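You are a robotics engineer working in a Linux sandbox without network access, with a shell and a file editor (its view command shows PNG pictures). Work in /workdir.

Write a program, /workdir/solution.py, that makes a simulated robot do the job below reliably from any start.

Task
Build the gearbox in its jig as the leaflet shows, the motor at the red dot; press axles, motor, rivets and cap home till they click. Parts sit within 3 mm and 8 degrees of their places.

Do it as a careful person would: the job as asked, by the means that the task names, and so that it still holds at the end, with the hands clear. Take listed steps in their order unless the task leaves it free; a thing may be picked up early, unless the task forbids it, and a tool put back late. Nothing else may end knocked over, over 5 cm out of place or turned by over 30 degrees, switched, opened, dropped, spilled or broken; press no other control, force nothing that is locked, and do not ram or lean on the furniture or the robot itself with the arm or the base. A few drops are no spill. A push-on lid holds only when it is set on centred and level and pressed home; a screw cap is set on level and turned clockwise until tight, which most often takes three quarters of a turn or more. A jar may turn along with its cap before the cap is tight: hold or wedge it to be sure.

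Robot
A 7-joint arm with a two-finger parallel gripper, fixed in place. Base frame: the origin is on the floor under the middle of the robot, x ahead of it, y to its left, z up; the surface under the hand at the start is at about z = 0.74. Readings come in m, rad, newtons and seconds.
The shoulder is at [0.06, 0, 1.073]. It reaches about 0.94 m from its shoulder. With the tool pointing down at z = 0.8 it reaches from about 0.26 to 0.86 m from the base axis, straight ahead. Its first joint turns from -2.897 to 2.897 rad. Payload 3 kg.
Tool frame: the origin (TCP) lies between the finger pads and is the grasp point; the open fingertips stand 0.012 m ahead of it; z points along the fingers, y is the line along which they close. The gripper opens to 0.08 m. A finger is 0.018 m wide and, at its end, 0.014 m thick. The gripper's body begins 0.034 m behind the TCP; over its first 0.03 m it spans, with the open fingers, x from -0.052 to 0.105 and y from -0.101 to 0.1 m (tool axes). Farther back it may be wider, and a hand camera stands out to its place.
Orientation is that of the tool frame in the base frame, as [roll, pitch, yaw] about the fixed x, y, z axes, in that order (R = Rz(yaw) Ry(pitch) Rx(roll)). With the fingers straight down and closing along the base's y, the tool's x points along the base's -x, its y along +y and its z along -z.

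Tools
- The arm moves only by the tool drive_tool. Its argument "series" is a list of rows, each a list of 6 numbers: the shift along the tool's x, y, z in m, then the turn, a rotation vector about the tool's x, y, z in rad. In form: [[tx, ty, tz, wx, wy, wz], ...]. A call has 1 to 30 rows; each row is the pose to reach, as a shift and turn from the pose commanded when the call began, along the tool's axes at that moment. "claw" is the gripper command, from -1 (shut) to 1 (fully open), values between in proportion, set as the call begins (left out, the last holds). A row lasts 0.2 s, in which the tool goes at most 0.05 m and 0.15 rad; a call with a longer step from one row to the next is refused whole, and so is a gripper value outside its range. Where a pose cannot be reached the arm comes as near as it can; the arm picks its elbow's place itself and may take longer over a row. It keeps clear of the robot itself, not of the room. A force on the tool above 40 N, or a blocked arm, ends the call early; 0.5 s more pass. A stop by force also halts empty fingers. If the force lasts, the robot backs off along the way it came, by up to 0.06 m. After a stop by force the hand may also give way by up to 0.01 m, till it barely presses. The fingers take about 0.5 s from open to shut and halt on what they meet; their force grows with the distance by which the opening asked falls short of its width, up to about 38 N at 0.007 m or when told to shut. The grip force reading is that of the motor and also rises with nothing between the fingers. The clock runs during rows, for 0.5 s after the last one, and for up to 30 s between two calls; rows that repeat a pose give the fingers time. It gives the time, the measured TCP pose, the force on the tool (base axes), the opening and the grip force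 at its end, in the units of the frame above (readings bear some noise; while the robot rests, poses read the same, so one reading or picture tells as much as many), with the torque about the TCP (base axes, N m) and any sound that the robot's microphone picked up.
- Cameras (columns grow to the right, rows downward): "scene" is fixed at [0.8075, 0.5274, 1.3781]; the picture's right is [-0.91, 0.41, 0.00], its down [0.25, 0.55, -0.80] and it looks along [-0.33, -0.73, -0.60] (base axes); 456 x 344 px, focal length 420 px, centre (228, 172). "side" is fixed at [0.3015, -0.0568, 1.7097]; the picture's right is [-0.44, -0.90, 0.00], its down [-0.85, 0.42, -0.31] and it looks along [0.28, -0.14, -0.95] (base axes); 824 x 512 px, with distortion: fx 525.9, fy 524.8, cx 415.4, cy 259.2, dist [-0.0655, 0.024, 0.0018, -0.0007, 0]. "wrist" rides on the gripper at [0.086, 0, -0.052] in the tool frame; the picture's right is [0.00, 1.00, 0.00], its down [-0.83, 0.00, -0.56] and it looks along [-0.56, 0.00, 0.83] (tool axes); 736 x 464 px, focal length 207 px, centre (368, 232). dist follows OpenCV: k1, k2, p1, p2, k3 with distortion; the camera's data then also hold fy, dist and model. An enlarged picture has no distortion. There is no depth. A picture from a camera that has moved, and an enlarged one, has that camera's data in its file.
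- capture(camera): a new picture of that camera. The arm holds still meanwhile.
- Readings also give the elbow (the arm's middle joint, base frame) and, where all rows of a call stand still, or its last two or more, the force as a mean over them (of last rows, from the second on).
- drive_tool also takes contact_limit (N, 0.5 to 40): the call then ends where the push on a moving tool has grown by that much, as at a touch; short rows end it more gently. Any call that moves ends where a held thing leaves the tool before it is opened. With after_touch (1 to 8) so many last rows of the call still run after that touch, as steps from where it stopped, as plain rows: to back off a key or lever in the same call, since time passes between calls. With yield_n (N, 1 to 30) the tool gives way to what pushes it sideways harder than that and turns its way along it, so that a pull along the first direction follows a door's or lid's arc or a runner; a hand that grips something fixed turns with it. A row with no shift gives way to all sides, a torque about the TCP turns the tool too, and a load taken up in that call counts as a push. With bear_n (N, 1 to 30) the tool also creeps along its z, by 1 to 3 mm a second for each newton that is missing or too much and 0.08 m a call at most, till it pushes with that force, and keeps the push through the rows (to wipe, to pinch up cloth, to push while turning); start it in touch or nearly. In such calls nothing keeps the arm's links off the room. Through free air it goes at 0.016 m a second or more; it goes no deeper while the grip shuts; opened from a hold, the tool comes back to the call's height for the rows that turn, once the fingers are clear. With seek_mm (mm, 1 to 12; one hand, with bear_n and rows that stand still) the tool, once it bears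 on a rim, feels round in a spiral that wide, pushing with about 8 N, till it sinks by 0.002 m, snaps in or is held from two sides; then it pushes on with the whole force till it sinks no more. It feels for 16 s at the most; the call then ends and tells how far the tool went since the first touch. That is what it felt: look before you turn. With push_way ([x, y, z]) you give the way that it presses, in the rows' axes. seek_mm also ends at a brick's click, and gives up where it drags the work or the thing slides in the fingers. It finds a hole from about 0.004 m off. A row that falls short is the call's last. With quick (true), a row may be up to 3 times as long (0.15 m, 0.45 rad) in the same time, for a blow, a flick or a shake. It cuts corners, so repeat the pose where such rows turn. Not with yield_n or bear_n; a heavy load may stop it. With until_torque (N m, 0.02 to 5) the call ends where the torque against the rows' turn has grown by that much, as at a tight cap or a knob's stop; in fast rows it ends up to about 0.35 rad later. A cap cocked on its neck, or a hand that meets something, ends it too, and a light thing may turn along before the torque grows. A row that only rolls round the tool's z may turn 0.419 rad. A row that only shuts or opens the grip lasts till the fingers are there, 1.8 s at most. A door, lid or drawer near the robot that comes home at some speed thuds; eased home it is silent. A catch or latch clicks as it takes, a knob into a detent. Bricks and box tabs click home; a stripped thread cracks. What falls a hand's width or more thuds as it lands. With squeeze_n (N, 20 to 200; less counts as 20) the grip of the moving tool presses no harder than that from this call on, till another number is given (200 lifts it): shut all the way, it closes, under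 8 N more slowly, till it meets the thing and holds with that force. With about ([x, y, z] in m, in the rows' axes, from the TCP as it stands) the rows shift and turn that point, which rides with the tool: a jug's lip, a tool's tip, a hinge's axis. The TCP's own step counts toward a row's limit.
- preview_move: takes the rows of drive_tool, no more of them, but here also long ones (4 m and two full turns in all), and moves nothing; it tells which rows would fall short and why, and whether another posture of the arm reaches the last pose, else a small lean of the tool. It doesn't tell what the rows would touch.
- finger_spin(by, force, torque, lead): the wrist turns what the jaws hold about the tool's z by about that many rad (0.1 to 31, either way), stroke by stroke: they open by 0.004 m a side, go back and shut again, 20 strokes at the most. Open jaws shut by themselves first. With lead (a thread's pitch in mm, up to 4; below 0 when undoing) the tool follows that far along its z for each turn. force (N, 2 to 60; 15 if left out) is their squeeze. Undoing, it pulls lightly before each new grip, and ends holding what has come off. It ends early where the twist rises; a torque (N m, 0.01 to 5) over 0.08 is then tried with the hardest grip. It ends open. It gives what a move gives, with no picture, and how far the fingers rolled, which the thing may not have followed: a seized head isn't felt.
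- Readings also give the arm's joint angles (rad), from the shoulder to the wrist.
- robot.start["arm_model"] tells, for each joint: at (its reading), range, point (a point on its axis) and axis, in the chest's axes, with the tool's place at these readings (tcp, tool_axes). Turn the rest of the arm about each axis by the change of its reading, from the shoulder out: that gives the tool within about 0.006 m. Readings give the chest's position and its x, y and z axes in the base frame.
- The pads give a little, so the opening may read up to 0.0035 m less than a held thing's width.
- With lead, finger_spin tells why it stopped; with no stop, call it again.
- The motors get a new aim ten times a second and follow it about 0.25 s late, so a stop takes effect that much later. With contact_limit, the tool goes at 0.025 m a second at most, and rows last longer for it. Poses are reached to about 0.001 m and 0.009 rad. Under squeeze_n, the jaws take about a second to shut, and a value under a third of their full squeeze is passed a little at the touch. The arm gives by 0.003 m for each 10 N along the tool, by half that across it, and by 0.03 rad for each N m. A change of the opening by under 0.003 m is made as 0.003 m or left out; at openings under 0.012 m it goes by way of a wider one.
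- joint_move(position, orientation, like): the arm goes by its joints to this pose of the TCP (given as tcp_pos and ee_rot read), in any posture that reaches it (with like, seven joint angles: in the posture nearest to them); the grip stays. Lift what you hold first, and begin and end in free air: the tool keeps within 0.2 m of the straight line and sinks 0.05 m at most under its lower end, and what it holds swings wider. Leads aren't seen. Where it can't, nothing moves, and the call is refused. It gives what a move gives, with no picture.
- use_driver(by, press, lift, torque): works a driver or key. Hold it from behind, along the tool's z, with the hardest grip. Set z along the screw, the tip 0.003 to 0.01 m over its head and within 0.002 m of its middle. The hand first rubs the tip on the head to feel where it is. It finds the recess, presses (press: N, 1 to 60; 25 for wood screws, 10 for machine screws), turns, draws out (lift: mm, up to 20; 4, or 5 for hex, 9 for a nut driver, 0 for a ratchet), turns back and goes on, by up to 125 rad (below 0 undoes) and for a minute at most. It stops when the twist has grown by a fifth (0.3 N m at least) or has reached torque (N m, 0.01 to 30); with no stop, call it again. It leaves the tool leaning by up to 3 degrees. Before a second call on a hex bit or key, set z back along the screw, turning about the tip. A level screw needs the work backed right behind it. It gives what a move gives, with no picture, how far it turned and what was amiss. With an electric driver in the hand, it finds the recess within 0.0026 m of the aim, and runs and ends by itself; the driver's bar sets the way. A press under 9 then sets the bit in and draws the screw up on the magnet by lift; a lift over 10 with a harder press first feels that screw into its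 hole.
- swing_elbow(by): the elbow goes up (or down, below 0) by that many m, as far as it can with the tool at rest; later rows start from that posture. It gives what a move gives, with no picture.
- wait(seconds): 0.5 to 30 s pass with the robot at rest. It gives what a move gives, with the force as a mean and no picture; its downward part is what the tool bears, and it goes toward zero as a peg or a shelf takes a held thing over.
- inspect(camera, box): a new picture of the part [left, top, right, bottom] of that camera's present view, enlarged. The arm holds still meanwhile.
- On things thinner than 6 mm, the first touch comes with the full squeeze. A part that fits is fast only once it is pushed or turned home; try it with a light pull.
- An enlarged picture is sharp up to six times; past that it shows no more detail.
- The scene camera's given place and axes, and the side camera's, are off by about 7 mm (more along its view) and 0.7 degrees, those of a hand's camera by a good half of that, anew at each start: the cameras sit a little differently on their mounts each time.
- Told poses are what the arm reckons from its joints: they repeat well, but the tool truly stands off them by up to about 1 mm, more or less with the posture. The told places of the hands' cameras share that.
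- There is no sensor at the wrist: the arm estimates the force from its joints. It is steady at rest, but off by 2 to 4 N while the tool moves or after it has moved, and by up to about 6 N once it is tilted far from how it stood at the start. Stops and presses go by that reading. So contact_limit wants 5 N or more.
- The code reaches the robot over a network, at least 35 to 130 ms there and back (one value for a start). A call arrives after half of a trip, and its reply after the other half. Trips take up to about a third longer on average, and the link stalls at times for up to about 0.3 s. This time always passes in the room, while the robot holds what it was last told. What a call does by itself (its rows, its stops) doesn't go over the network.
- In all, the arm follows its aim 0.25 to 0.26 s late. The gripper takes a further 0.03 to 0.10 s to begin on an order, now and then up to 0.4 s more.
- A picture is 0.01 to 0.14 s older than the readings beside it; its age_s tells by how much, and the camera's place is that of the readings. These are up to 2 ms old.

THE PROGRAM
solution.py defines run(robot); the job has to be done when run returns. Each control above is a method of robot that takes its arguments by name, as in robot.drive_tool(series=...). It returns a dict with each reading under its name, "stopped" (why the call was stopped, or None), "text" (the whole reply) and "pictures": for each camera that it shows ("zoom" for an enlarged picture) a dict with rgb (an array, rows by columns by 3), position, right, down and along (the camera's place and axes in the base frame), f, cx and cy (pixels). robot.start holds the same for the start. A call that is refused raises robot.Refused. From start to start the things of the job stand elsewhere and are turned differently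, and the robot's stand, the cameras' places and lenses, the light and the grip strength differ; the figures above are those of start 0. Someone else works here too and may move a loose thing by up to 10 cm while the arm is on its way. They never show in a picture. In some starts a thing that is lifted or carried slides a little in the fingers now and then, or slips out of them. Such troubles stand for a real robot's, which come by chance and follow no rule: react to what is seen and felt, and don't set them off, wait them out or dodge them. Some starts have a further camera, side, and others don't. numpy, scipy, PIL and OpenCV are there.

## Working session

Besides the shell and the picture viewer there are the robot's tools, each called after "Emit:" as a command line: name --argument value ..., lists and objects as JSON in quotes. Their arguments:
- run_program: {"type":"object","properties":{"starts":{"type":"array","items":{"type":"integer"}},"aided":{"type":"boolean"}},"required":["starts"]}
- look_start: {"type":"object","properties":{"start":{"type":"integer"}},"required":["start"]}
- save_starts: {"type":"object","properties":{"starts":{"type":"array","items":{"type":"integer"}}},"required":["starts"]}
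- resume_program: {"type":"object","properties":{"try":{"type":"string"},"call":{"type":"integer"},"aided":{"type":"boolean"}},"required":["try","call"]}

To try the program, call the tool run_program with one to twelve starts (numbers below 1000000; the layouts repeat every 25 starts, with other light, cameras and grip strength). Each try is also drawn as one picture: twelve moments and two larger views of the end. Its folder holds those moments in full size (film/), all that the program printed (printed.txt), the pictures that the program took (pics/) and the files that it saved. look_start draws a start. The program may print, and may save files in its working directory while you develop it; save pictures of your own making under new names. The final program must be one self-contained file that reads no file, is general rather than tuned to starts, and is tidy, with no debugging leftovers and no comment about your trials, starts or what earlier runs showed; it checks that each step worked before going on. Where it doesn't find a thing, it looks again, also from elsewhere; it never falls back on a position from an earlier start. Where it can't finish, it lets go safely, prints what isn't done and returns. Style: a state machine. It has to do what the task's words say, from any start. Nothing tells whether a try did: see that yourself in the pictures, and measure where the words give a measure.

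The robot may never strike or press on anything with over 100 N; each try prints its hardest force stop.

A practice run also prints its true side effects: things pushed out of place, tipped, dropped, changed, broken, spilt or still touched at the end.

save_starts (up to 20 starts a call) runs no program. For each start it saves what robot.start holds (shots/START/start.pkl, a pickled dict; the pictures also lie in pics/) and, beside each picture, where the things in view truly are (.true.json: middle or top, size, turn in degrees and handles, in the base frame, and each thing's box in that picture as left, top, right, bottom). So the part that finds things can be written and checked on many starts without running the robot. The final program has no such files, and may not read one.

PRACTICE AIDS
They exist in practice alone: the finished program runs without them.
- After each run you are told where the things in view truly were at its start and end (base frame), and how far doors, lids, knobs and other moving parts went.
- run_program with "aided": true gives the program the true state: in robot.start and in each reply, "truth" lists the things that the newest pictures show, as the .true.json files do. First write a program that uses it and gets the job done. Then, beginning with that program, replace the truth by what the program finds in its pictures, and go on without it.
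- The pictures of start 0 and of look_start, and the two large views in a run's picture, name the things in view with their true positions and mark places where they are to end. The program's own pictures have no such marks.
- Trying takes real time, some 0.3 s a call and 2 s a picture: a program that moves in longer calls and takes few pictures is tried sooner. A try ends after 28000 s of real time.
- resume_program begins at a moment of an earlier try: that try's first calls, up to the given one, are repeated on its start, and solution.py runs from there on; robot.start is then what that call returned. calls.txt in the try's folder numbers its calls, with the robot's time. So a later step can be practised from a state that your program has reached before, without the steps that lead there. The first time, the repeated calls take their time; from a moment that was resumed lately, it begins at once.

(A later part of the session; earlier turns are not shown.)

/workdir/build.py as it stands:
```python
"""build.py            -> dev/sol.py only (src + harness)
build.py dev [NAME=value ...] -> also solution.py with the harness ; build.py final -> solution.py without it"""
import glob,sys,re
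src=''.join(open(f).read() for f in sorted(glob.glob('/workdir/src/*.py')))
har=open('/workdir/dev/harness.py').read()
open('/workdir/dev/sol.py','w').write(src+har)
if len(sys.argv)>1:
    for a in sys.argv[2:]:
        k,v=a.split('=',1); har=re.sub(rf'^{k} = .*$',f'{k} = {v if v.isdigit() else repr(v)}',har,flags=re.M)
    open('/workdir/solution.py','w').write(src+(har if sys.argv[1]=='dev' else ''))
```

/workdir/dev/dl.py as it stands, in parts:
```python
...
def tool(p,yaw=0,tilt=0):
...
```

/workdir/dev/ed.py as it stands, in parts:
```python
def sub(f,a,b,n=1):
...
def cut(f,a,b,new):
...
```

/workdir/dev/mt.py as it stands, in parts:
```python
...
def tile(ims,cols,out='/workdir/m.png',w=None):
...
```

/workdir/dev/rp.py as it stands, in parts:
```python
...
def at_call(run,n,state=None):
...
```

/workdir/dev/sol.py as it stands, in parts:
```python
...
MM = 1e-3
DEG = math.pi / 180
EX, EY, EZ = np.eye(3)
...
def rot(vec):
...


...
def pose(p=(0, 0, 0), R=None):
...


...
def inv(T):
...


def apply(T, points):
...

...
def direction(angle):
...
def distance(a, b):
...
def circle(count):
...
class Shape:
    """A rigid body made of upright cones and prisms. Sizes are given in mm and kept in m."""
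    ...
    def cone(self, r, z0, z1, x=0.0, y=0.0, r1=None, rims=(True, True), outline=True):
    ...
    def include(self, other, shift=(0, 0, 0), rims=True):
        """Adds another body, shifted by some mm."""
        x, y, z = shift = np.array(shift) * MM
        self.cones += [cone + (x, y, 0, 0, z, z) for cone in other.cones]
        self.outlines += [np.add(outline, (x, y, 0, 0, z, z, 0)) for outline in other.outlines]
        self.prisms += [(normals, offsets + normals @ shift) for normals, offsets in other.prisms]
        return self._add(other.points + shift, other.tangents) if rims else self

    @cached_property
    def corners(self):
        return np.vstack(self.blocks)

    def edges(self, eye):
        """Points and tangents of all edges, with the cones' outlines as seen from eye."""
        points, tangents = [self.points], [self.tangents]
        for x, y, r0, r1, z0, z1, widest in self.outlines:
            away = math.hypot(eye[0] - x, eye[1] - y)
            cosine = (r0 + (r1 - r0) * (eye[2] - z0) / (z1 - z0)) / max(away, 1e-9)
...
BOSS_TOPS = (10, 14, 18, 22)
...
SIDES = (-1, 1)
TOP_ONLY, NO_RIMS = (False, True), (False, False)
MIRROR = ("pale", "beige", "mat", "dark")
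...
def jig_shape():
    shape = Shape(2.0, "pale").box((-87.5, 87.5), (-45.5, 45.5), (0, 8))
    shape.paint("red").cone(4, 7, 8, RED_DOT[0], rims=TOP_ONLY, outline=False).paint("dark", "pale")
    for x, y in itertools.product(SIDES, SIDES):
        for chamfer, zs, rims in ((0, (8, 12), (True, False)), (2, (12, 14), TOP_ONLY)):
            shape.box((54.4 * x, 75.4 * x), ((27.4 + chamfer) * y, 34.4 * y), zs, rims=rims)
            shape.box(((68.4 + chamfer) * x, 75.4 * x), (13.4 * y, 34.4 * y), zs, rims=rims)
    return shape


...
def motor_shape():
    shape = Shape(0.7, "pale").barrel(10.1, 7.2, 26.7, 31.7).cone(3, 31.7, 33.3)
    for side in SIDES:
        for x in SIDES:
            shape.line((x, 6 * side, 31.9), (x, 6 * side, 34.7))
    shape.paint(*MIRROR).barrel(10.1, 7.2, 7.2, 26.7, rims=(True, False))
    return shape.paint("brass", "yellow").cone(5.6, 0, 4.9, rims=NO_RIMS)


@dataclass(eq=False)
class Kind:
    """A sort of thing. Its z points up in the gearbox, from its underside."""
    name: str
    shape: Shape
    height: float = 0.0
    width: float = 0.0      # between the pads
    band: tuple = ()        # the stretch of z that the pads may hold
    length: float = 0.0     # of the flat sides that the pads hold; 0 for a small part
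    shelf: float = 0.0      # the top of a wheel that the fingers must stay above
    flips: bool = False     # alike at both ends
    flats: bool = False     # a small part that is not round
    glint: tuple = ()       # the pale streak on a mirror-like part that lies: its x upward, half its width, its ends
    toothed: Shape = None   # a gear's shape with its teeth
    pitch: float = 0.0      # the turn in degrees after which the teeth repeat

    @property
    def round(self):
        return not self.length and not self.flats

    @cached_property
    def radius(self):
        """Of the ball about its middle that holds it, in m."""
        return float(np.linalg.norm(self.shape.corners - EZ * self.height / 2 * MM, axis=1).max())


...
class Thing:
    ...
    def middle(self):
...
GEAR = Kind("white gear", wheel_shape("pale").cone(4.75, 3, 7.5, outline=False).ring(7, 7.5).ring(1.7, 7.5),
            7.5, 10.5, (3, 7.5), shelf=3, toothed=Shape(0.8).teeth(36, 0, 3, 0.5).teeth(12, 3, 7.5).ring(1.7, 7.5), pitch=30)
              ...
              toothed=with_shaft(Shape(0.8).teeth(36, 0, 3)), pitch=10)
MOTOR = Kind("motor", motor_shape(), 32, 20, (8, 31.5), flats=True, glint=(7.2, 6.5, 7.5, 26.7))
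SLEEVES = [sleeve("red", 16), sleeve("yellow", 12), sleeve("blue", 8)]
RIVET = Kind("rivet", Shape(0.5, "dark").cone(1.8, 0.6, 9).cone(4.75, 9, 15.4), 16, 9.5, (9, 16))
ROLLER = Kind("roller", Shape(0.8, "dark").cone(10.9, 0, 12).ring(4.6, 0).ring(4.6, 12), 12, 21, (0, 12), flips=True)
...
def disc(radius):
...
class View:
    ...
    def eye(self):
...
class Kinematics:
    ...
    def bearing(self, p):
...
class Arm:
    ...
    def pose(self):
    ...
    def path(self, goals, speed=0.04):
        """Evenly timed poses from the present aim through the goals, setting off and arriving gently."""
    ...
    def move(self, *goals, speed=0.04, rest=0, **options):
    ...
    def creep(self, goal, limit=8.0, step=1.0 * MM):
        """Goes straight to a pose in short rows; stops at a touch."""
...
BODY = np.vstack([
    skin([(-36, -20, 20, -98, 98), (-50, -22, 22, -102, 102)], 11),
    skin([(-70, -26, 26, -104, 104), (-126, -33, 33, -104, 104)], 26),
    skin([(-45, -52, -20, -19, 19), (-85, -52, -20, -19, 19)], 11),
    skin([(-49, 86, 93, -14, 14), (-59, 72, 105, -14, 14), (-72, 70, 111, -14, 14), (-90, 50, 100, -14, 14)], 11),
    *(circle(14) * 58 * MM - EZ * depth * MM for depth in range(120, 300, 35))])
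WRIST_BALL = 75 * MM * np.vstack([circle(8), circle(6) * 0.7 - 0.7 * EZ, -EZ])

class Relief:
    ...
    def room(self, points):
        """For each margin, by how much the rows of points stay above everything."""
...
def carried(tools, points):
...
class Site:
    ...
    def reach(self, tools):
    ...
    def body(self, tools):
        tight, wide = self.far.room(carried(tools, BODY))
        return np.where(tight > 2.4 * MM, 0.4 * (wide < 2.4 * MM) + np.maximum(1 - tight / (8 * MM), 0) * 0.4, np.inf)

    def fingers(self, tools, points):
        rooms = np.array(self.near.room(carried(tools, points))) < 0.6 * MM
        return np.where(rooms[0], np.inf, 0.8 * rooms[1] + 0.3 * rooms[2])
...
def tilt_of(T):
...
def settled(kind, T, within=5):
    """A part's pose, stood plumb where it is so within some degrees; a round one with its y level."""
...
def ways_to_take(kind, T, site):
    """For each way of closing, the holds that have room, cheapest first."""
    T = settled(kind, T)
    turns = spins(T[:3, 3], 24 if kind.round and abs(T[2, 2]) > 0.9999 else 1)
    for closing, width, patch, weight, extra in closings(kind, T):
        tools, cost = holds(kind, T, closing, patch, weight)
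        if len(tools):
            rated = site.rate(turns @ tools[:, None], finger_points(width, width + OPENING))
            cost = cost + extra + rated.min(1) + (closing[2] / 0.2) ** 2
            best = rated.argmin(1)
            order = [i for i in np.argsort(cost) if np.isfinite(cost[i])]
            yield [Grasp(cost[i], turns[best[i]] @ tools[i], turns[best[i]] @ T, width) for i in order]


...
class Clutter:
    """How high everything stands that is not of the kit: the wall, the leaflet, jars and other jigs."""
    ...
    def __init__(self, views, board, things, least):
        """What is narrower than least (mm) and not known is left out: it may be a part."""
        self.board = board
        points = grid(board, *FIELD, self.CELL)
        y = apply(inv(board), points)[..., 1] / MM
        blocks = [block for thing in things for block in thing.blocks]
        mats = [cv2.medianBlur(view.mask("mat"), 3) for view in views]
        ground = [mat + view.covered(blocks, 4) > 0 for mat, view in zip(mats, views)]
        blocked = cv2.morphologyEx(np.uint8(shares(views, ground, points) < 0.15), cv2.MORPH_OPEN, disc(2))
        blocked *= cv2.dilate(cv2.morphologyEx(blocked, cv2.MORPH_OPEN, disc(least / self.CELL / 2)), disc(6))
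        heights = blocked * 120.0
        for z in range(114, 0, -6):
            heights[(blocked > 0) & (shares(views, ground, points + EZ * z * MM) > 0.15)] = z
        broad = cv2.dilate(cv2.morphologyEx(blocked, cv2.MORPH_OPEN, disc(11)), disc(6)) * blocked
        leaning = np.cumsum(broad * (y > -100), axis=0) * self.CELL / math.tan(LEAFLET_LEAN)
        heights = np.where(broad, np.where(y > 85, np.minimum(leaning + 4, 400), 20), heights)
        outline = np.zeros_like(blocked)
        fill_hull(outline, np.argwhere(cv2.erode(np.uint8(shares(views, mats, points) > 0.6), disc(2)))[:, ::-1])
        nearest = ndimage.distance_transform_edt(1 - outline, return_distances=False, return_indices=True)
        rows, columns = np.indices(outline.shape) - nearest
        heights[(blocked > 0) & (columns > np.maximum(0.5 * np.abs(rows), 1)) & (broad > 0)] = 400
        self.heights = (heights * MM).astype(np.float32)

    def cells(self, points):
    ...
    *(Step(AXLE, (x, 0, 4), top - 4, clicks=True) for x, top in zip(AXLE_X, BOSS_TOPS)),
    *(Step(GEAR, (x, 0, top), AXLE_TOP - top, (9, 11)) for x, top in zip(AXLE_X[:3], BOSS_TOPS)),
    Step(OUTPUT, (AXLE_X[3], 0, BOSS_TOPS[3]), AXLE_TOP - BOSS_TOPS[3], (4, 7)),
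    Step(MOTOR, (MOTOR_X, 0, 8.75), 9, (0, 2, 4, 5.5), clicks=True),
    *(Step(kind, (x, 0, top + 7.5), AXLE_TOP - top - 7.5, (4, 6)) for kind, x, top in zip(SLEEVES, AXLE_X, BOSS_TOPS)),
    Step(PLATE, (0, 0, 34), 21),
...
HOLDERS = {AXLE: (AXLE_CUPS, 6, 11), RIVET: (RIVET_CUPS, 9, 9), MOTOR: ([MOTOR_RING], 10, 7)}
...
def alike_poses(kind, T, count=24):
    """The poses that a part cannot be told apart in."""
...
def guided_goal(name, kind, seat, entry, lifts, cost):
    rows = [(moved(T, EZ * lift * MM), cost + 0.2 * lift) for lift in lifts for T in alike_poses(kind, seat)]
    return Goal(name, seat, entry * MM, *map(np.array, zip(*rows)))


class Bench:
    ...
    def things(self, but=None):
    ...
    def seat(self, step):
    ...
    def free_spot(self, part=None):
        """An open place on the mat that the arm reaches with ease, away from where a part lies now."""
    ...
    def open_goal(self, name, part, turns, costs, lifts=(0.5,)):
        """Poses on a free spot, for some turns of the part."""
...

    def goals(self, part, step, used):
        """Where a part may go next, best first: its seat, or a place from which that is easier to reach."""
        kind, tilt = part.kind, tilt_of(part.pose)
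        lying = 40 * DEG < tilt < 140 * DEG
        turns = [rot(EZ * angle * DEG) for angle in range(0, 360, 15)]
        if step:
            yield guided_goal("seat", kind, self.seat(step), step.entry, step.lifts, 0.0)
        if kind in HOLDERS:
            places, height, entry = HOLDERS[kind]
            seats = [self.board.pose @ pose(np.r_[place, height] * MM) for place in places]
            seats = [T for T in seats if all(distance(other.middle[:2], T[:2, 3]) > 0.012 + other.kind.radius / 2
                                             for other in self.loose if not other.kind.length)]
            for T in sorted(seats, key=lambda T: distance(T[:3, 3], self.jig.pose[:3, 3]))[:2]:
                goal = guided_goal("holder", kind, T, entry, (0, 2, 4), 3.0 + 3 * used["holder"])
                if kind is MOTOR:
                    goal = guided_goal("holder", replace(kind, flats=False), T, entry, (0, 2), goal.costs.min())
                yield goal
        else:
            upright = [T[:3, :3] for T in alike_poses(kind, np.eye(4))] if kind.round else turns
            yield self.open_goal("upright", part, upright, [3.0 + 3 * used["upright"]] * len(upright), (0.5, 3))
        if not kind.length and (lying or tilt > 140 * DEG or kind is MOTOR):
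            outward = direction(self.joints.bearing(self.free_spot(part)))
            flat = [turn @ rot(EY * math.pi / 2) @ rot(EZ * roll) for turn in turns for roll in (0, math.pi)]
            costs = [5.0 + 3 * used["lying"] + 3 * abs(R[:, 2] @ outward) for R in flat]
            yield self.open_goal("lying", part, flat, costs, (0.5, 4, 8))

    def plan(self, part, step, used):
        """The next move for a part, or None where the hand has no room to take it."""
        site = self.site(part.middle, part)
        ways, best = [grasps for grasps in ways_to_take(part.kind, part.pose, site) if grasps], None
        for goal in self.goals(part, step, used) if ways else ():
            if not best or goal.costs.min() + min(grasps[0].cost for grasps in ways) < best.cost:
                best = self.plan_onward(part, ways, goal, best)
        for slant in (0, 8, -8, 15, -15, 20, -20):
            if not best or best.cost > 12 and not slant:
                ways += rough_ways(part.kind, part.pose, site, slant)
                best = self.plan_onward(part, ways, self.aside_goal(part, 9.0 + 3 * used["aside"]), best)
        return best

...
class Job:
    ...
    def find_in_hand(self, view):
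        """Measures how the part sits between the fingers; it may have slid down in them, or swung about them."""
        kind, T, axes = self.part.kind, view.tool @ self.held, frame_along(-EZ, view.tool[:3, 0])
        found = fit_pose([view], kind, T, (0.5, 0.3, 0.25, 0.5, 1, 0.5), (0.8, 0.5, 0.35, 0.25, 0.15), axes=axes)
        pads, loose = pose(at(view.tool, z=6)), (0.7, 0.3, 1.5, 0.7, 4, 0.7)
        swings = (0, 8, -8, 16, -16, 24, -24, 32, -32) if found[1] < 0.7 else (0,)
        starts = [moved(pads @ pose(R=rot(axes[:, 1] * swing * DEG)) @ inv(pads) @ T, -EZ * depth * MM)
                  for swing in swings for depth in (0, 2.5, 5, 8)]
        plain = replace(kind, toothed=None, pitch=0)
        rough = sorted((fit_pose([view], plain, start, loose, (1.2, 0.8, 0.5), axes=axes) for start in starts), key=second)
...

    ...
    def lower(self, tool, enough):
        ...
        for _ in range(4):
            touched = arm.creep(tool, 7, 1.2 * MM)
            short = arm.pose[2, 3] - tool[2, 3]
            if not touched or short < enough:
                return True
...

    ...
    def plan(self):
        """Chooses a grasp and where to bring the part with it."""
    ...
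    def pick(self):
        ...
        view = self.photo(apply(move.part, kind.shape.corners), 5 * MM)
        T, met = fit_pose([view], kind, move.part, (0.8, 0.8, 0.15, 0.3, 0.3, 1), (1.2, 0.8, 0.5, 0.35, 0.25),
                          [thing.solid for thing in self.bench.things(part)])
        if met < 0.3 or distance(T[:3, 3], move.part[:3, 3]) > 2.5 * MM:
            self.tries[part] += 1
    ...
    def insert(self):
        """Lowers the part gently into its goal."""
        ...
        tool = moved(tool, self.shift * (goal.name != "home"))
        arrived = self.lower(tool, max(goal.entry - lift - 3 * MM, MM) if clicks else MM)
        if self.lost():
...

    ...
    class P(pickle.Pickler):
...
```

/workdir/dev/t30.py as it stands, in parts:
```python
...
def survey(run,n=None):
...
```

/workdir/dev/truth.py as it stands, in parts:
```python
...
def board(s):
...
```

```bash
cd /workdir && cat dev/ed.py dev/t43.py dev/t44.py dev/t32.py
```

```text
def sub(f,a,b,n=1):
    f='/workdir/src/'+f.removesuffix('.py')+'.py' if '/' not in f else f
    s=open(f).read(); assert s.count(a)>=1,(f,a); open(f,'w').write(s.replace(a,b) if n==0 else s.replace(a,b,n))
def cut(f,a,b,new):
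    "replaces from the start of a up to the start of b (None: the end)"
    f='/workdir/src/'+f.removesuffix('.py')+'.py' if '/' not in f else f
    s=open(f).read(); i=s.index(a); j=len(s) if b is None else s.index(b,i+1); open(f,'w').write(s[:i]+new+s[j:])
from rp import *
job,st,robot=at_call('021_start9',575,'PLAN'); b=job.bench; p=job.part; print(sol.describe(job))
site=b.site(p.middle,p); ways=[g for g in ways_to_take(p.kind,p.pose,site) if g]
for w in ways: print(len(w),[(round(g.cost,1),round(tilt_of(g.tool@UPSIDE_DOWN)/DEG)) for g in w[:5]], sorted({round(tilt_of(g.tool@UPSIDE_DOWN)/DEG*np.sign(g.tool[2,0])) for g in w}))
for goal in b.goals(p,job.step,job.tries):
    m=b.plan_onward(p,ways,goal); print(goal.name,m and m.cost)
job,st,robot=at_call('021_start7',570,'PLAN'); b=job.bench; p=job.part; print(sol.describe(job),p.middle,distance(p.middle[:2],b.joints.shoulder[:2]))
site=b.site(p.middle,p); T=settled(p.kind,p.pose); turns=spins(T[:3,3],24)
for closing,width,patch,weight,extra in closings(p.kind,T):
    tools,cost=holds(p.kind,T,closing,patch,weight); A=(turns@tools[:,None]).reshape(-1,4,4)
    r,bd,f=site.reach(A),site.body(A),site.fingers(A,finger_points(width,width+6))
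    print(len(A),np.isfinite(r).sum(),np.isfinite(bd).sum(),np.isfinite(f).sum(),np.isfinite(r+bd).sum(),np.isfinite(r+f).sum())
    q,room,_=b.joints.solve(A[np.isfinite(bd+f)]); print('best room',np.sort(room)[-5:])
h=b.overview().maps[0]; R=b.overview(); im=cv2.applyColorMap(np.uint8(np.clip((h-b.floor)/0.15,0,1)*255),cv2.COLORMAP_JET); c=(p.middle[:2]-R.origin)/R.cell; cv2.circle(im,tuple(map(int,c)),2,(255,255,255)); c=(b.joints.shoulder[:2]-R.origin)/R.cell; cv2.circle(im,tuple(map(int,c)),4,(255,255,255)); cv2.imwrite('/workdir/m.png',cv2.resize(im[::-1],None,fx=3,fy=3,interpolation=0))
from rp import *
job,st,robot=at_call('021_start7',570,'PLAN'); b=job.bench
vs=job.first_views; ims=[]
for i in (3,4):
    v=vs[i]; im=v.rgb[:,:,::-1].copy()
    for x in range(100,260,20):
        for y in range(60,200,20):
            u=v.project(at(b.board.pose,x,y)); cv2.circle(im,tuple(map(int,u)),2,(255,0,255) if (x,y)!=(140,140) else (0,255,255),-1)
    ims.append(im)
ims.append(cv2.imread('/workdir/shots/7/pics/000_scene.png'))
ims.append(cv2.resize(cv2.applyColorMap(np.uint8(np.clip(b.clutter.heights/0.15,0,1)*255),cv2.COLORMAP_JET)[::-1],None,fx=3,fy=3,interpolation=0))
tile(ims,2,w=736)
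from t30 import *
sol._quiet[0]=1
def stock(run,n=None,mislaid=()):
    job,first=survey(run); b=job.bench
    if n: job,vs=survey(run,n); b=job.bench
    else: vs=first
    job.first_views=first; job.mislaid=set(mislaid); t=time.time()
    job.take_stock(vs,(2, 7, 12, 18, 25, 33, 41, 50) if n else (5,11,17,25))
    f=lambda p:f"{np.round(apply(inv(b.board.pose), p.middle) / MM).astype(int)}".replace('  ',' ')
    print(run,n,f'{time.time()-t:.0f}s',' '.join(f"{p.kind.name[:3]}{f(p) if p.score<.5 or p.kind in (MOTOR,AXLE) else ''}{p.score:.2f}" for p in b.loose if p.score<1),'| spare',' '.join(f'{k.name[:3]}{f(v[0]) if k in (MOTOR,AXLE) else ""}{v[0].score:.2f}' for k,v in b.spares.items() if v))
    return job,vs
if __name__=='__main__':
    for s in (0,1,2,5,8,11): stock(f'020_start{s}')
    job,vs=stock('020_start1',140,[AXLE])
    tile([np.uint8(v.rgb[:,:,::-1]*np.where(v.unchanged(o,job.bench.floor+.008),.4,1)[...,None]) for v,o in list(zip(vs,job.first_views))[2:6]],2)
```

```bash
cd /workdir && cat > /tmp/e.py <<'EOF'
import sys; sys.path.insert(0,'/workdir/dev')
from ed import *
# pick
sub('j_job','''(0.8, 0.8, 0.15, 0.3, 0.3, 1), (1.2, 0.8, 0.5, 0.35, 0.25),''','''(1.2, 1.2, 0.4, 0.3, 0.3, 1), (2, 1.2, 0.8, 0.5, 0.35, 0.25),''')
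sub('j_job','''distance(T[:3, 3], move.part[:3, 3]) > 2.5 * MM''','''distance(T[:3, 3], move.part[:3, 3]) > 5.5 * MM''')
sub('j_job','''(0.5, 0.3, 0.25, 0.5, 1, 0.5), (0.8, 0.5, 0.35, 0.25, 0.15)''','''(0.4, 0.3, 0.8, 0.5, 1, 0.5), (1.2, 0.8, 0.5, 0.35, 0.25, 0.15)''')
sub('j_job','''(0.7, 0.3, 1.5, 0.7, 4, 0.7)''','''(0.6, 0.3, 1.5, 0.7, 4, 0.7)''')
# lifts
sub('i_bench','''AXLE_TOP - top, (9, 11)) for''','''AXLE_TOP - top, (30 - top, 31.5 - top)) for''')
sub('i_bench','''AXLE_TOP - BOSS_TOPS[3], (4, 7))''','''AXLE_TOP - BOSS_TOPS[3], (7.5, 9))''')
sub('i_bench','''AXLE_TOP - top - 7.5, (4, 6)) for''','''AXLE_TOP - top - 7.5, (23 - top, 24.5 - top)) for''')
# lower
sub('j_job','''            touched = arm.creep(tool, 7, 1.2 * MM)
            short = arm.pose[2, 3] - tool[2, 3]
            if not touched or short < enough:''','''            arm.creep(tool, 7, 1.2 * MM)
            short = arm.pose[2, 3] - tool[2, 3]
            if short < enough:''')
sub('j_job','''max(goal.entry - lift - 3 * MM, MM) if clicks else MM)''','''max(goal.entry - lift - 3 * MM if clicks else 0.0, 1.2 * MM))''')
# rivet
sub('c_models','''RIVET = Kind("rivet", Shape(0.5, "dark").cone(1.8, 0.6, 9).cone(4.75, 9, 15.4), 16, 9.5, (9, 16))''',
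'''RIVET = Kind("rivet", rivet_shape(), 16, 9.5, (9, 16))''')
sub('c_models','''@dataclass(eq=False)
class Kind:''','''def rivet_shape():
    shape = Shape(0.5, "dark").cone(1.05, 0, 0.8, r1=1.85, rims=BOTTOM_ONLY).cone(1.85, 0.8, 9, rims=NO_RIMS)
    return shape.cone(4.95, 9, 15).cone(4.95, 15, 16, r1=3.95, rims=TOP_ONLY)


@dataclass(eq=False)
class Kind:''')
sub('c_models','''TOP_ONLY, NO_RIMS = (False, True), (False, False)''','''TOP_ONLY, BOTTOM_ONLY, NO_RIMS = (False, True), (True, False), (False, False)''')
sub('c_models','''(8, 12), (True, False))''','''(8, 12), BOTTOM_ONLY)''')
sub('c_models','''rims=(True, False))''','''rims=BOTTOM_ONLY)''')
EOF
python /tmp/e.py && python build.py && cd dev && cat t45.py && timeout 500 python t45.py 2>&1 | tail -20; cat rp.py t30.py
```

```text
"size cue: free fit before the pick, along the ray, against the two-view pose"
from rp import *
from an import rows
import re,collections
out=collections.defaultdict(list)
for d in sorted(glob.glob('/workdir/runs/02[01]_start*')):
    if not os.path.exists(d+'/log.pkl'): continue
    R=rows(d)
    for i,(n,a,b,s,sub) in enumerate(R):
        if a=='PICK' and b=='CARRY' and any(k in s.split(' b=')[0] for k in sys.argv[1:]):
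            try: j2,_,r2=at_call(d.split('/')[-1],n,'PICK')
            except Exception as e: continue
            kind=j2.part.kind; z=kind.height/2; k=pics_after(r2,n,1)[0]; v=view_at(j2,r2,k)
            so=[t.solid for t in j2.bench.things(j2.part)]
            T0,_=sol._fit_pose([v],kind,j2.move.part,(1.2,1.2,0.15,0.3,0.3,1),(1.2,0.8,0.5,0.35,0.25),so)
            F0=T0
            for _ in range(2): F0,met0=sol._fit_pose([v],kind,F0,(3,3,3,1,1,1),(0.5,0.35,0.25,0.15),so)
            ray=unit(at(T0,z=z)-v.eye); e=(at(F0,z=z)-at(T0,z=z))@ray/MM
            if met0>0.55: out[kind.name+(' lying' if 45<tilt_of(T0)/DEG<135 else '')].append(e)
for k,e in out.items(): print(k,len(e),'median %.2f mad %.2f'%(np.median(e),1.48*np.median(np.abs(e-np.median(e)))),np.round(e,1)[:24])
"offline replay: job,state,robot = at_call('015_start0', n) loads the last snapshot at or before call n"
from mt import *
import sol,glob,os,time,truth
from sol import _LOG,snap_load,traced
class Replay:
    class Refused(Exception): pass
    def __init__(s,d,n):
        s.d,s.n,s.t=d,n,0; s.log=pickle.load(open(d+'/log.pkl','rb'))
        ks=[k for k in sorted(s.log) if s.log[k][0]=='inspect']; fs=sorted(glob.glob(d+'/pics/*_zoom.png'),key=lambda f:int(os.path.basename(f).split('_')[0])); s.files=dict(zip(ks[::-1],fs[::-1])) if len(fs)>len(ks) else dict(zip(ks,fs))
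        if os.path.exists(d+'/start.pkl'): s.start=pickle.load(open(d+'/start.pkl','rb'))
    def reply(s,n):
        name,kw,r=s.log[n]; r=dict(r)
        if r.get('pictures'): r['pictures']={c:{**p,'rgb':cv2.imread(s.files[n])[:,:,::-1].copy()} for c,p in r['pictures'].items()}
        return name,r
    def __getattr__(s,name):
        def call(**kw):
            while True:
                s.n+=1; nm,r=s.reply(s.n)
                if nm==name: s.t=r.get('time',s.t); return r
                if name=='drive_tool':
                    s.n-=1; return s.reply(max(k for k in s.log if k<=s.n and s.log[k][0]==name))[1]
        return call
def folder(run): return sorted(glob.glob(f'/workdir/runs/*{run}'))[-1]
def at_call(run,n,state=None):
    d=folder(run); fs=[f for f in sorted(glob.glob(d+'/snaps/*.pkl'),key=os.path.getmtime) if int(os.path.basename(f)[:4])<=n and (not state or state in f)]
    f=fs[-1]; robot=Replay(d,int(os.path.basename(f)[:4])); job=snap_load(f,robot)
    return job,State[os.path.basename(f)[5:-4]],robot
def view_at(job,robot,n):
    "the picture of call n with the job's calibration"
    job.arm.reading=robot.reply(max(k for k in robot.log if k<=n and robot.log[k][0]=='drive_tool'))[1]
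    v=job.eyes.adopt(View(robot.reply(n)[1]['pictures']['zoom']))
    return job.bench.clutter.mark(v) if job.bench else v
def pics_after(robot,n,count): return [k for k in sorted(robot.log) if k>n and robot.log[k][0]=='inspect'][:count]
def show_log():
    print('\n'.join(_LOG)); _LOG.clear()
from dims import *
def survey(run,n=None):
    "job and views of the first survey, or of the search at call n"
    job,st,robot=at_call(run,n or 30,'SEARCH' if n else 'CHOOSE') if n else at_call(run,min(int(os.path.basename(f)[:4]) for f in glob.glob(folder(run)+'/snaps/*CHOOSE.pkl')),'CHOOSE')
    ks=pics_after(robot,n or 0,9); return job,[view_at(job,robot,k) for k in ks]
def crops(vs,p,r=0.04,size=400):
    out=[]
    for v in nearest_views(vs,p,3):
        c=v.project(p); k=int(v.f*r/distance(v.eye,p)); im=cv2.getRectSubPix(v.rgb[:,:,::-1].copy(),(2*k,2*k),tuple(map(float,c))); g=min(3,220/np.percentile(im,98))
        out.append(cv2.resize(np.uint8(np.clip(im*g,0,255)),(size,size),interpolation=cv2.INTER_CUBIC))
    return out
if __name__=='__main__':
    job,vs=survey('020_start8'); ims=crops(vs,np.array([.631,.013,.756]))
    job,vs=survey('020_start8',215); ims+=crops(vs,np.array([.631,.013,.756]))
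    os.system('python an.py 020_start1 | tail -3 | cut -c1-700; grep "SEARCH->" ../runs/020_start1/trace.txt | cut -c1-20')
    n=int(re.findall(r'\[(\d+)\] SEARCH->',open(folder('020_start1')+'/trace.txt').read())[0])
    job,vs=survey('020_start1',n); ims+=crops(vs,np.array([.627,.38,.758])); print(apply(inv(job.bench.board.pose),np.array([.627,.38,.758]))*1000, apply(inv(job.bench.jig.pose),np.array([.627,.38,.758]))*1000)
    tile(ims,3)
```

```bash
cd /workdir && cat > /tmp/e.py <<'EOF'
import sys; sys.path.insert(0,'/workdir/dev')
from ed import *
sub('i_bench','''cost + 0.2 * lift) for lift in lifts for T in alike_poses(kind, seat)]''','''cost + 0.2 * (lift - lifts[0])) for lift in lifts for T in alike_poses(kind, seat)]''')
cut('i_bench','''    def goals(self, part, step, used):''','''    def plan(self, part, step, used):''','''    def goals(self, part, step, used):
        """Where a part may go next, best first: its seat, or a place from which that is easier to reach."""
        kind, tilt = part.kind, tilt_of(part.pose)
        tilt = min(tilt, math.pi - tilt) if kind.flips else tilt
        if step:
            cost = 5.0 * (tilt > 25 * DEG and kind not in HOLDERS and used["upright"] < 3)
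            yield guided_goal("seat", kind, self.seat(step), step.entry, step.lifts, cost)
        if kind in HOLDERS:
            yield from self.holder_goals(part, 3.0 + 3 * used["holder"])
        else:
            for share, cost in ((0, 3.0), (0.3, 3.5), (0.6, 5.0), (0.9, 7.0)):
                if not share or share * kind.tipping < tilt and not kind.length:
                    yield self.tilted_goal("upright", part, share * kind.tipping, cost + 3 * used["upright"])
        if not kind.length and (tilt > 40 * DEG or kind is MOTOR):
            for angle, cost in ((90, 5.0), (105, 6.0))[:1 + (tilt > 140 * DEG)]:
                yield self.tilted_goal("lying", part, angle * DEG, cost + 3 * used["lying"])

    def holder_goals(self, part, cost):
        """The free holders of a part's kind that are nearest to the jig."""
        places, height, entry = HOLDERS[part.kind]
        seats = [self.board.pose @ pose(np.r_[place, height] * MM) for place in places]
        seats = [T for T in seats if all(distance(other.middle[:2], T[:2, 3]) > 0.012 + other.kind.radius / 2
                                         for other in self.loose if not other.kind.length)]
        for T in sorted(seats, key=lambda T: distance(T[:3, 3], self.jig.pose[:3, 3]))[:2]:
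            yield guided_goal("holder", replace(part.kind, flats=False), T, entry, (0, 2, 4), cost)

    def tilted_goal(self, name, part, tilt, cost):
        """A free spot, with the part tilted by an angle; a lying part is best left across the arm's reach."""
        outward = direction(self.joints.bearing(self.free_spot(part)))
        ends = [T[:3, :3] for T in alike_poses(part.kind, np.eye(4), 1)][::1 + (part.kind is MOTOR)]
        turns = [rot(EZ * angle * DEG) @ rot(EY * side * tilt) @ end
                 for angle in range(0, 360, 30 if tilt else 15) for side in (SIDES if tilt else (1,)) for end in ends]
        costs = [cost + 3 * abs(R[:, 2] @ outward) * (name == "lying") for R in turns]
        return self.open_goal(name, part, turns, costs, (0.5, 4, 10, 20) if tilt else (0.5, 3))

''')
sub('c_models','''    @cached_property
    def radius(self):''','''    @property
    def tipping(self):
        """The tilt from which it still falls back onto its underside."""
        return math.atan2(self.shape.corners[:, 0].max() / MM, self.height / (5 if self.shelf else 2))

    @cached_property
    def radius(self):''')
sub('c_models','''MOTOR = Kind("motor"''','''WHEEL = Kind("wheel", GEAR.shape, 7.5, 35, (0, 3))
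MOTOR = Kind("motor"''')
sub('f_plan','''    T = settled(kind, T)
    turns =''','''    kind = WHEEL if kind is GEAR and T[2, 2] < -0.7 else kind
    T = settled(kind, T)
    turns =''')
sub('f_plan','''        tight, wide = self.far.room(carried(tools, BODY))
        return np.where(tight > 2.4 * MM, 0.4 * (wide < 2.4 * MM) + np.maximum(1 - tight / (8 * MM), 0) * 0.4, np.inf)
''','''        tight, wide = self.far.room(carried(tools, BODY))
        cost = 0.4 * (wide < 2.4 * MM) + 0.4 * np.maximum(1 - tight / (8 * MM), 0)
        cost += 1.5 * (self.far.room(carried(tools, SIGHT))[0] < 0)
        return np.where(tight > 2.4 * MM, cost, np.inf)
''')
sub('f_plan','''WRIST_BALL =''','''SIGHT = np.linspace((25, 0, -8), (80, 0, -48), 10) * MM     # from the camera to the fingers
WRIST_BALL =''')
sub('h_find','''        broad = cv2.dilate(cv2.morphologyEx(blocked, cv2.MORPH_OPEN, disc(11)), disc(6)) * blocked
''','''        whole = cv2.morphologyEx(blocked, cv2.MORPH_CLOSE, disc(3))
        broad = cv2.dilate(cv2.morphologyEx(whole, cv2.MORPH_OPEN, disc(11)), disc(6)) * blocked
''')
sub('h_find','''        heights[(blocked > 0) & (columns > np.maximum(0.5 * np.abs(rows), 1)) & (broad > 0)] = 400
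''','''        wall = broad * (columns > np.maximum(0.5 * np.abs(rows), 1))
        heights[cv2.morphologyEx(wall, cv2.MORPH_OPEN, disc(3)) > 0] = 400
''')
EOF
python /tmp/e.py && python build.py && cd dev && timeout 500 python t45.py rivet 2>&1 | tail; cat > t47.py <<'EOF'
"clutter maps of surveys"
from t30 import *
ims=[]
for r in sys.argv[1:]:
    job,vs=survey(r); b=job.bench
    c=Clutter(vs,b.board.pose,b.things(),16)
    im=cv2.applyColorMap(np.uint8(np.clip(c.heights/0.15,0,1)*255),cv2.COLORMAP_JET)
    for p in b.loose: cv2.circle(im,tuple(int(x) for x in c.cells(p.middle)),1,(255,255,255),-1)
    im=cv2.resize(im[::-1],None,fx=2,fy=2,interpolation=0); cv2.putText(im,r,(5,380),0,.5,(255,255,255)); ims.append(im)
tile(ims,3,w=460)
EOF
ls ../runs | tail -22; timeout 500 python t47.py 021_start{3,4,6,7,8,9,10} 020_start{0,1}
```

```text
rivet lying 32 median -0.65 mad 0.57 [ 0.1 -0.2 -0.7 -0.3 -0.4 -1.2 -0.6  0.3 -1.2 -1.7 -1.2 -2.  -0.5 -2.  -0.1 -2.  -0.7 -0.4 -0.7 -0.5  0.2 -0.4 -1.1 -0.8]
rivet 23 median -0.99 mad 0.43 [-2.5 -1.3 -0.8 -1.8 -1.5 -1.  -0.6 -0.8 -1.  -1.  -1.6 -0.5 -0.7 -0.2 -0.8 -0.3 -1.1 -1.  -1.6 -0.9 -1.2 -1.3 -0.5]
017_start0
018_start0
019_start0
020_start0
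020_start1
020_start11
020_start2
020_start5
020_start8
021_start1
021_start10
021_start11
021_start12
021_start13
021_start14
021_start3
021_start4
021_start6
021_start7
021_start8
021_start9
022_start4
```

View /workdir/m.png

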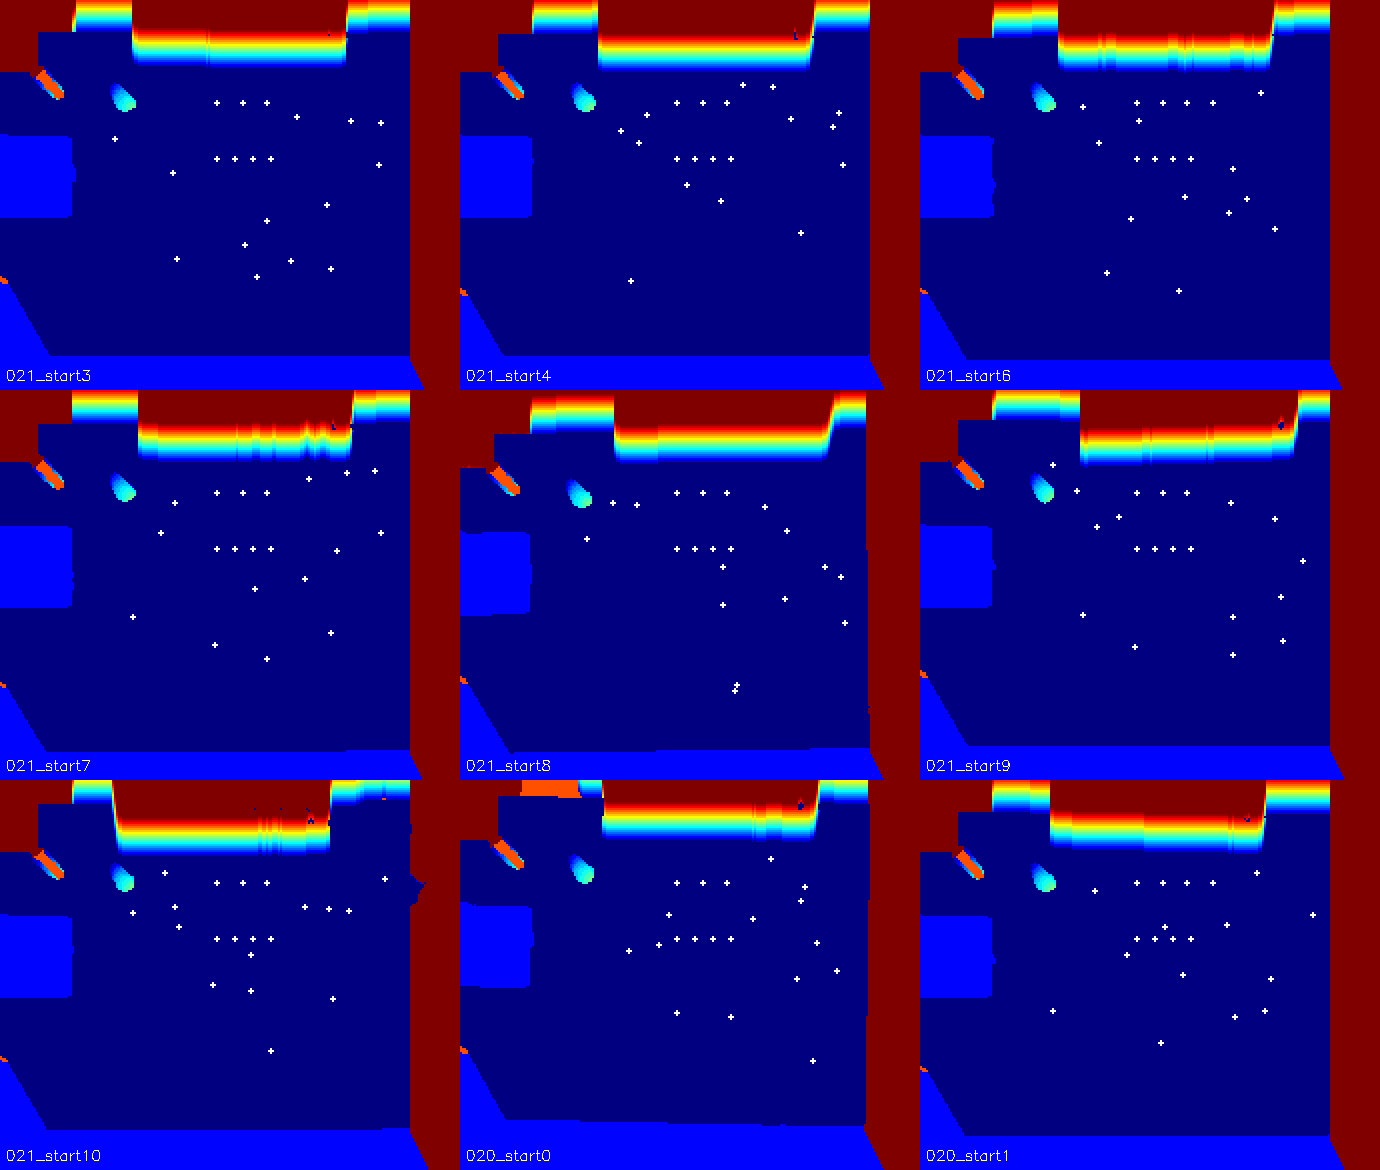

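```bash
cd /workdir && ls runs/021_start10; cat runs/021_start10/printed.txt | head; grep -h -i -A12 flux shots/10/pics/000_scene.true.json | head -40; cd dev; cat > t48.py <<'EOF'
"calls in which the hand came near a board place"
from rp import *
run=sys.argv[1]; job,st,robot=at_call(run,100); b=job.bench; B=inv(b.board.pose); place=np.array([-445,90])*MM
for n,(name,kw,r) in sorted(robot.log.items()):
    if 'tcp_pos' in r and name!='inspect':
        T=pose(r['tcp_pos'],Rotation.from_euler('xyz',r['ee_rot']).as_matrix()); P=apply(B@T,BODY)
        d=np.linalg.norm(P[:,:2]-place,axis=1); low=P[d<0.04,2]
        if len(low) and low.min()<0.2 or r.get('stopped') and 'touch' not in r['stopped'][:200] and 'contact_limit' not in kw or 'thud' in str(r.get('heard')): print(n,name,np.round(apply(B,T[:3,3])/MM),len(low) and round(low.min()/MM),r.get('stopped'),r.get('heard'))
EOF
python t48.py 021_start10
```

```text
calls.txt
film
film.png
log.pkl
pics
printed.txt
snaps
solution.py
start.pkl
trace.txt
The gearbox is built.
built 20 cpu 369 {'SEARCH': 4, 'LOCATE': 58, 'PICK': 58, 'PRESS': 11}
697 drive_tool [-399.   74.  139.] 174 None None
699 drive_tool [-484.   46.  139.] 174 None None
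701 drive_tool [-448.   75.   97.] 127 None None
703 drive_tool [-448.   74.   87.] 117 None None
704 drive_tool [-448.   74.   71.] 101 None None
705 drive_tool [-448.   74.   71.] 101 None None
706 drive_tool [-448.   74.  107.] 137 None None
707 drive_tool [-277. -240.   44.] 0 stopped in row 14: the force on the tool passed its limit at 46 N (the readings are from after the stop); the commanded pose is now the measured one None
711 drive_tool [-276. -238.   26.] 0 stopped in row 17: the held thing left the tool; the commanded pose is now the measured one None
```

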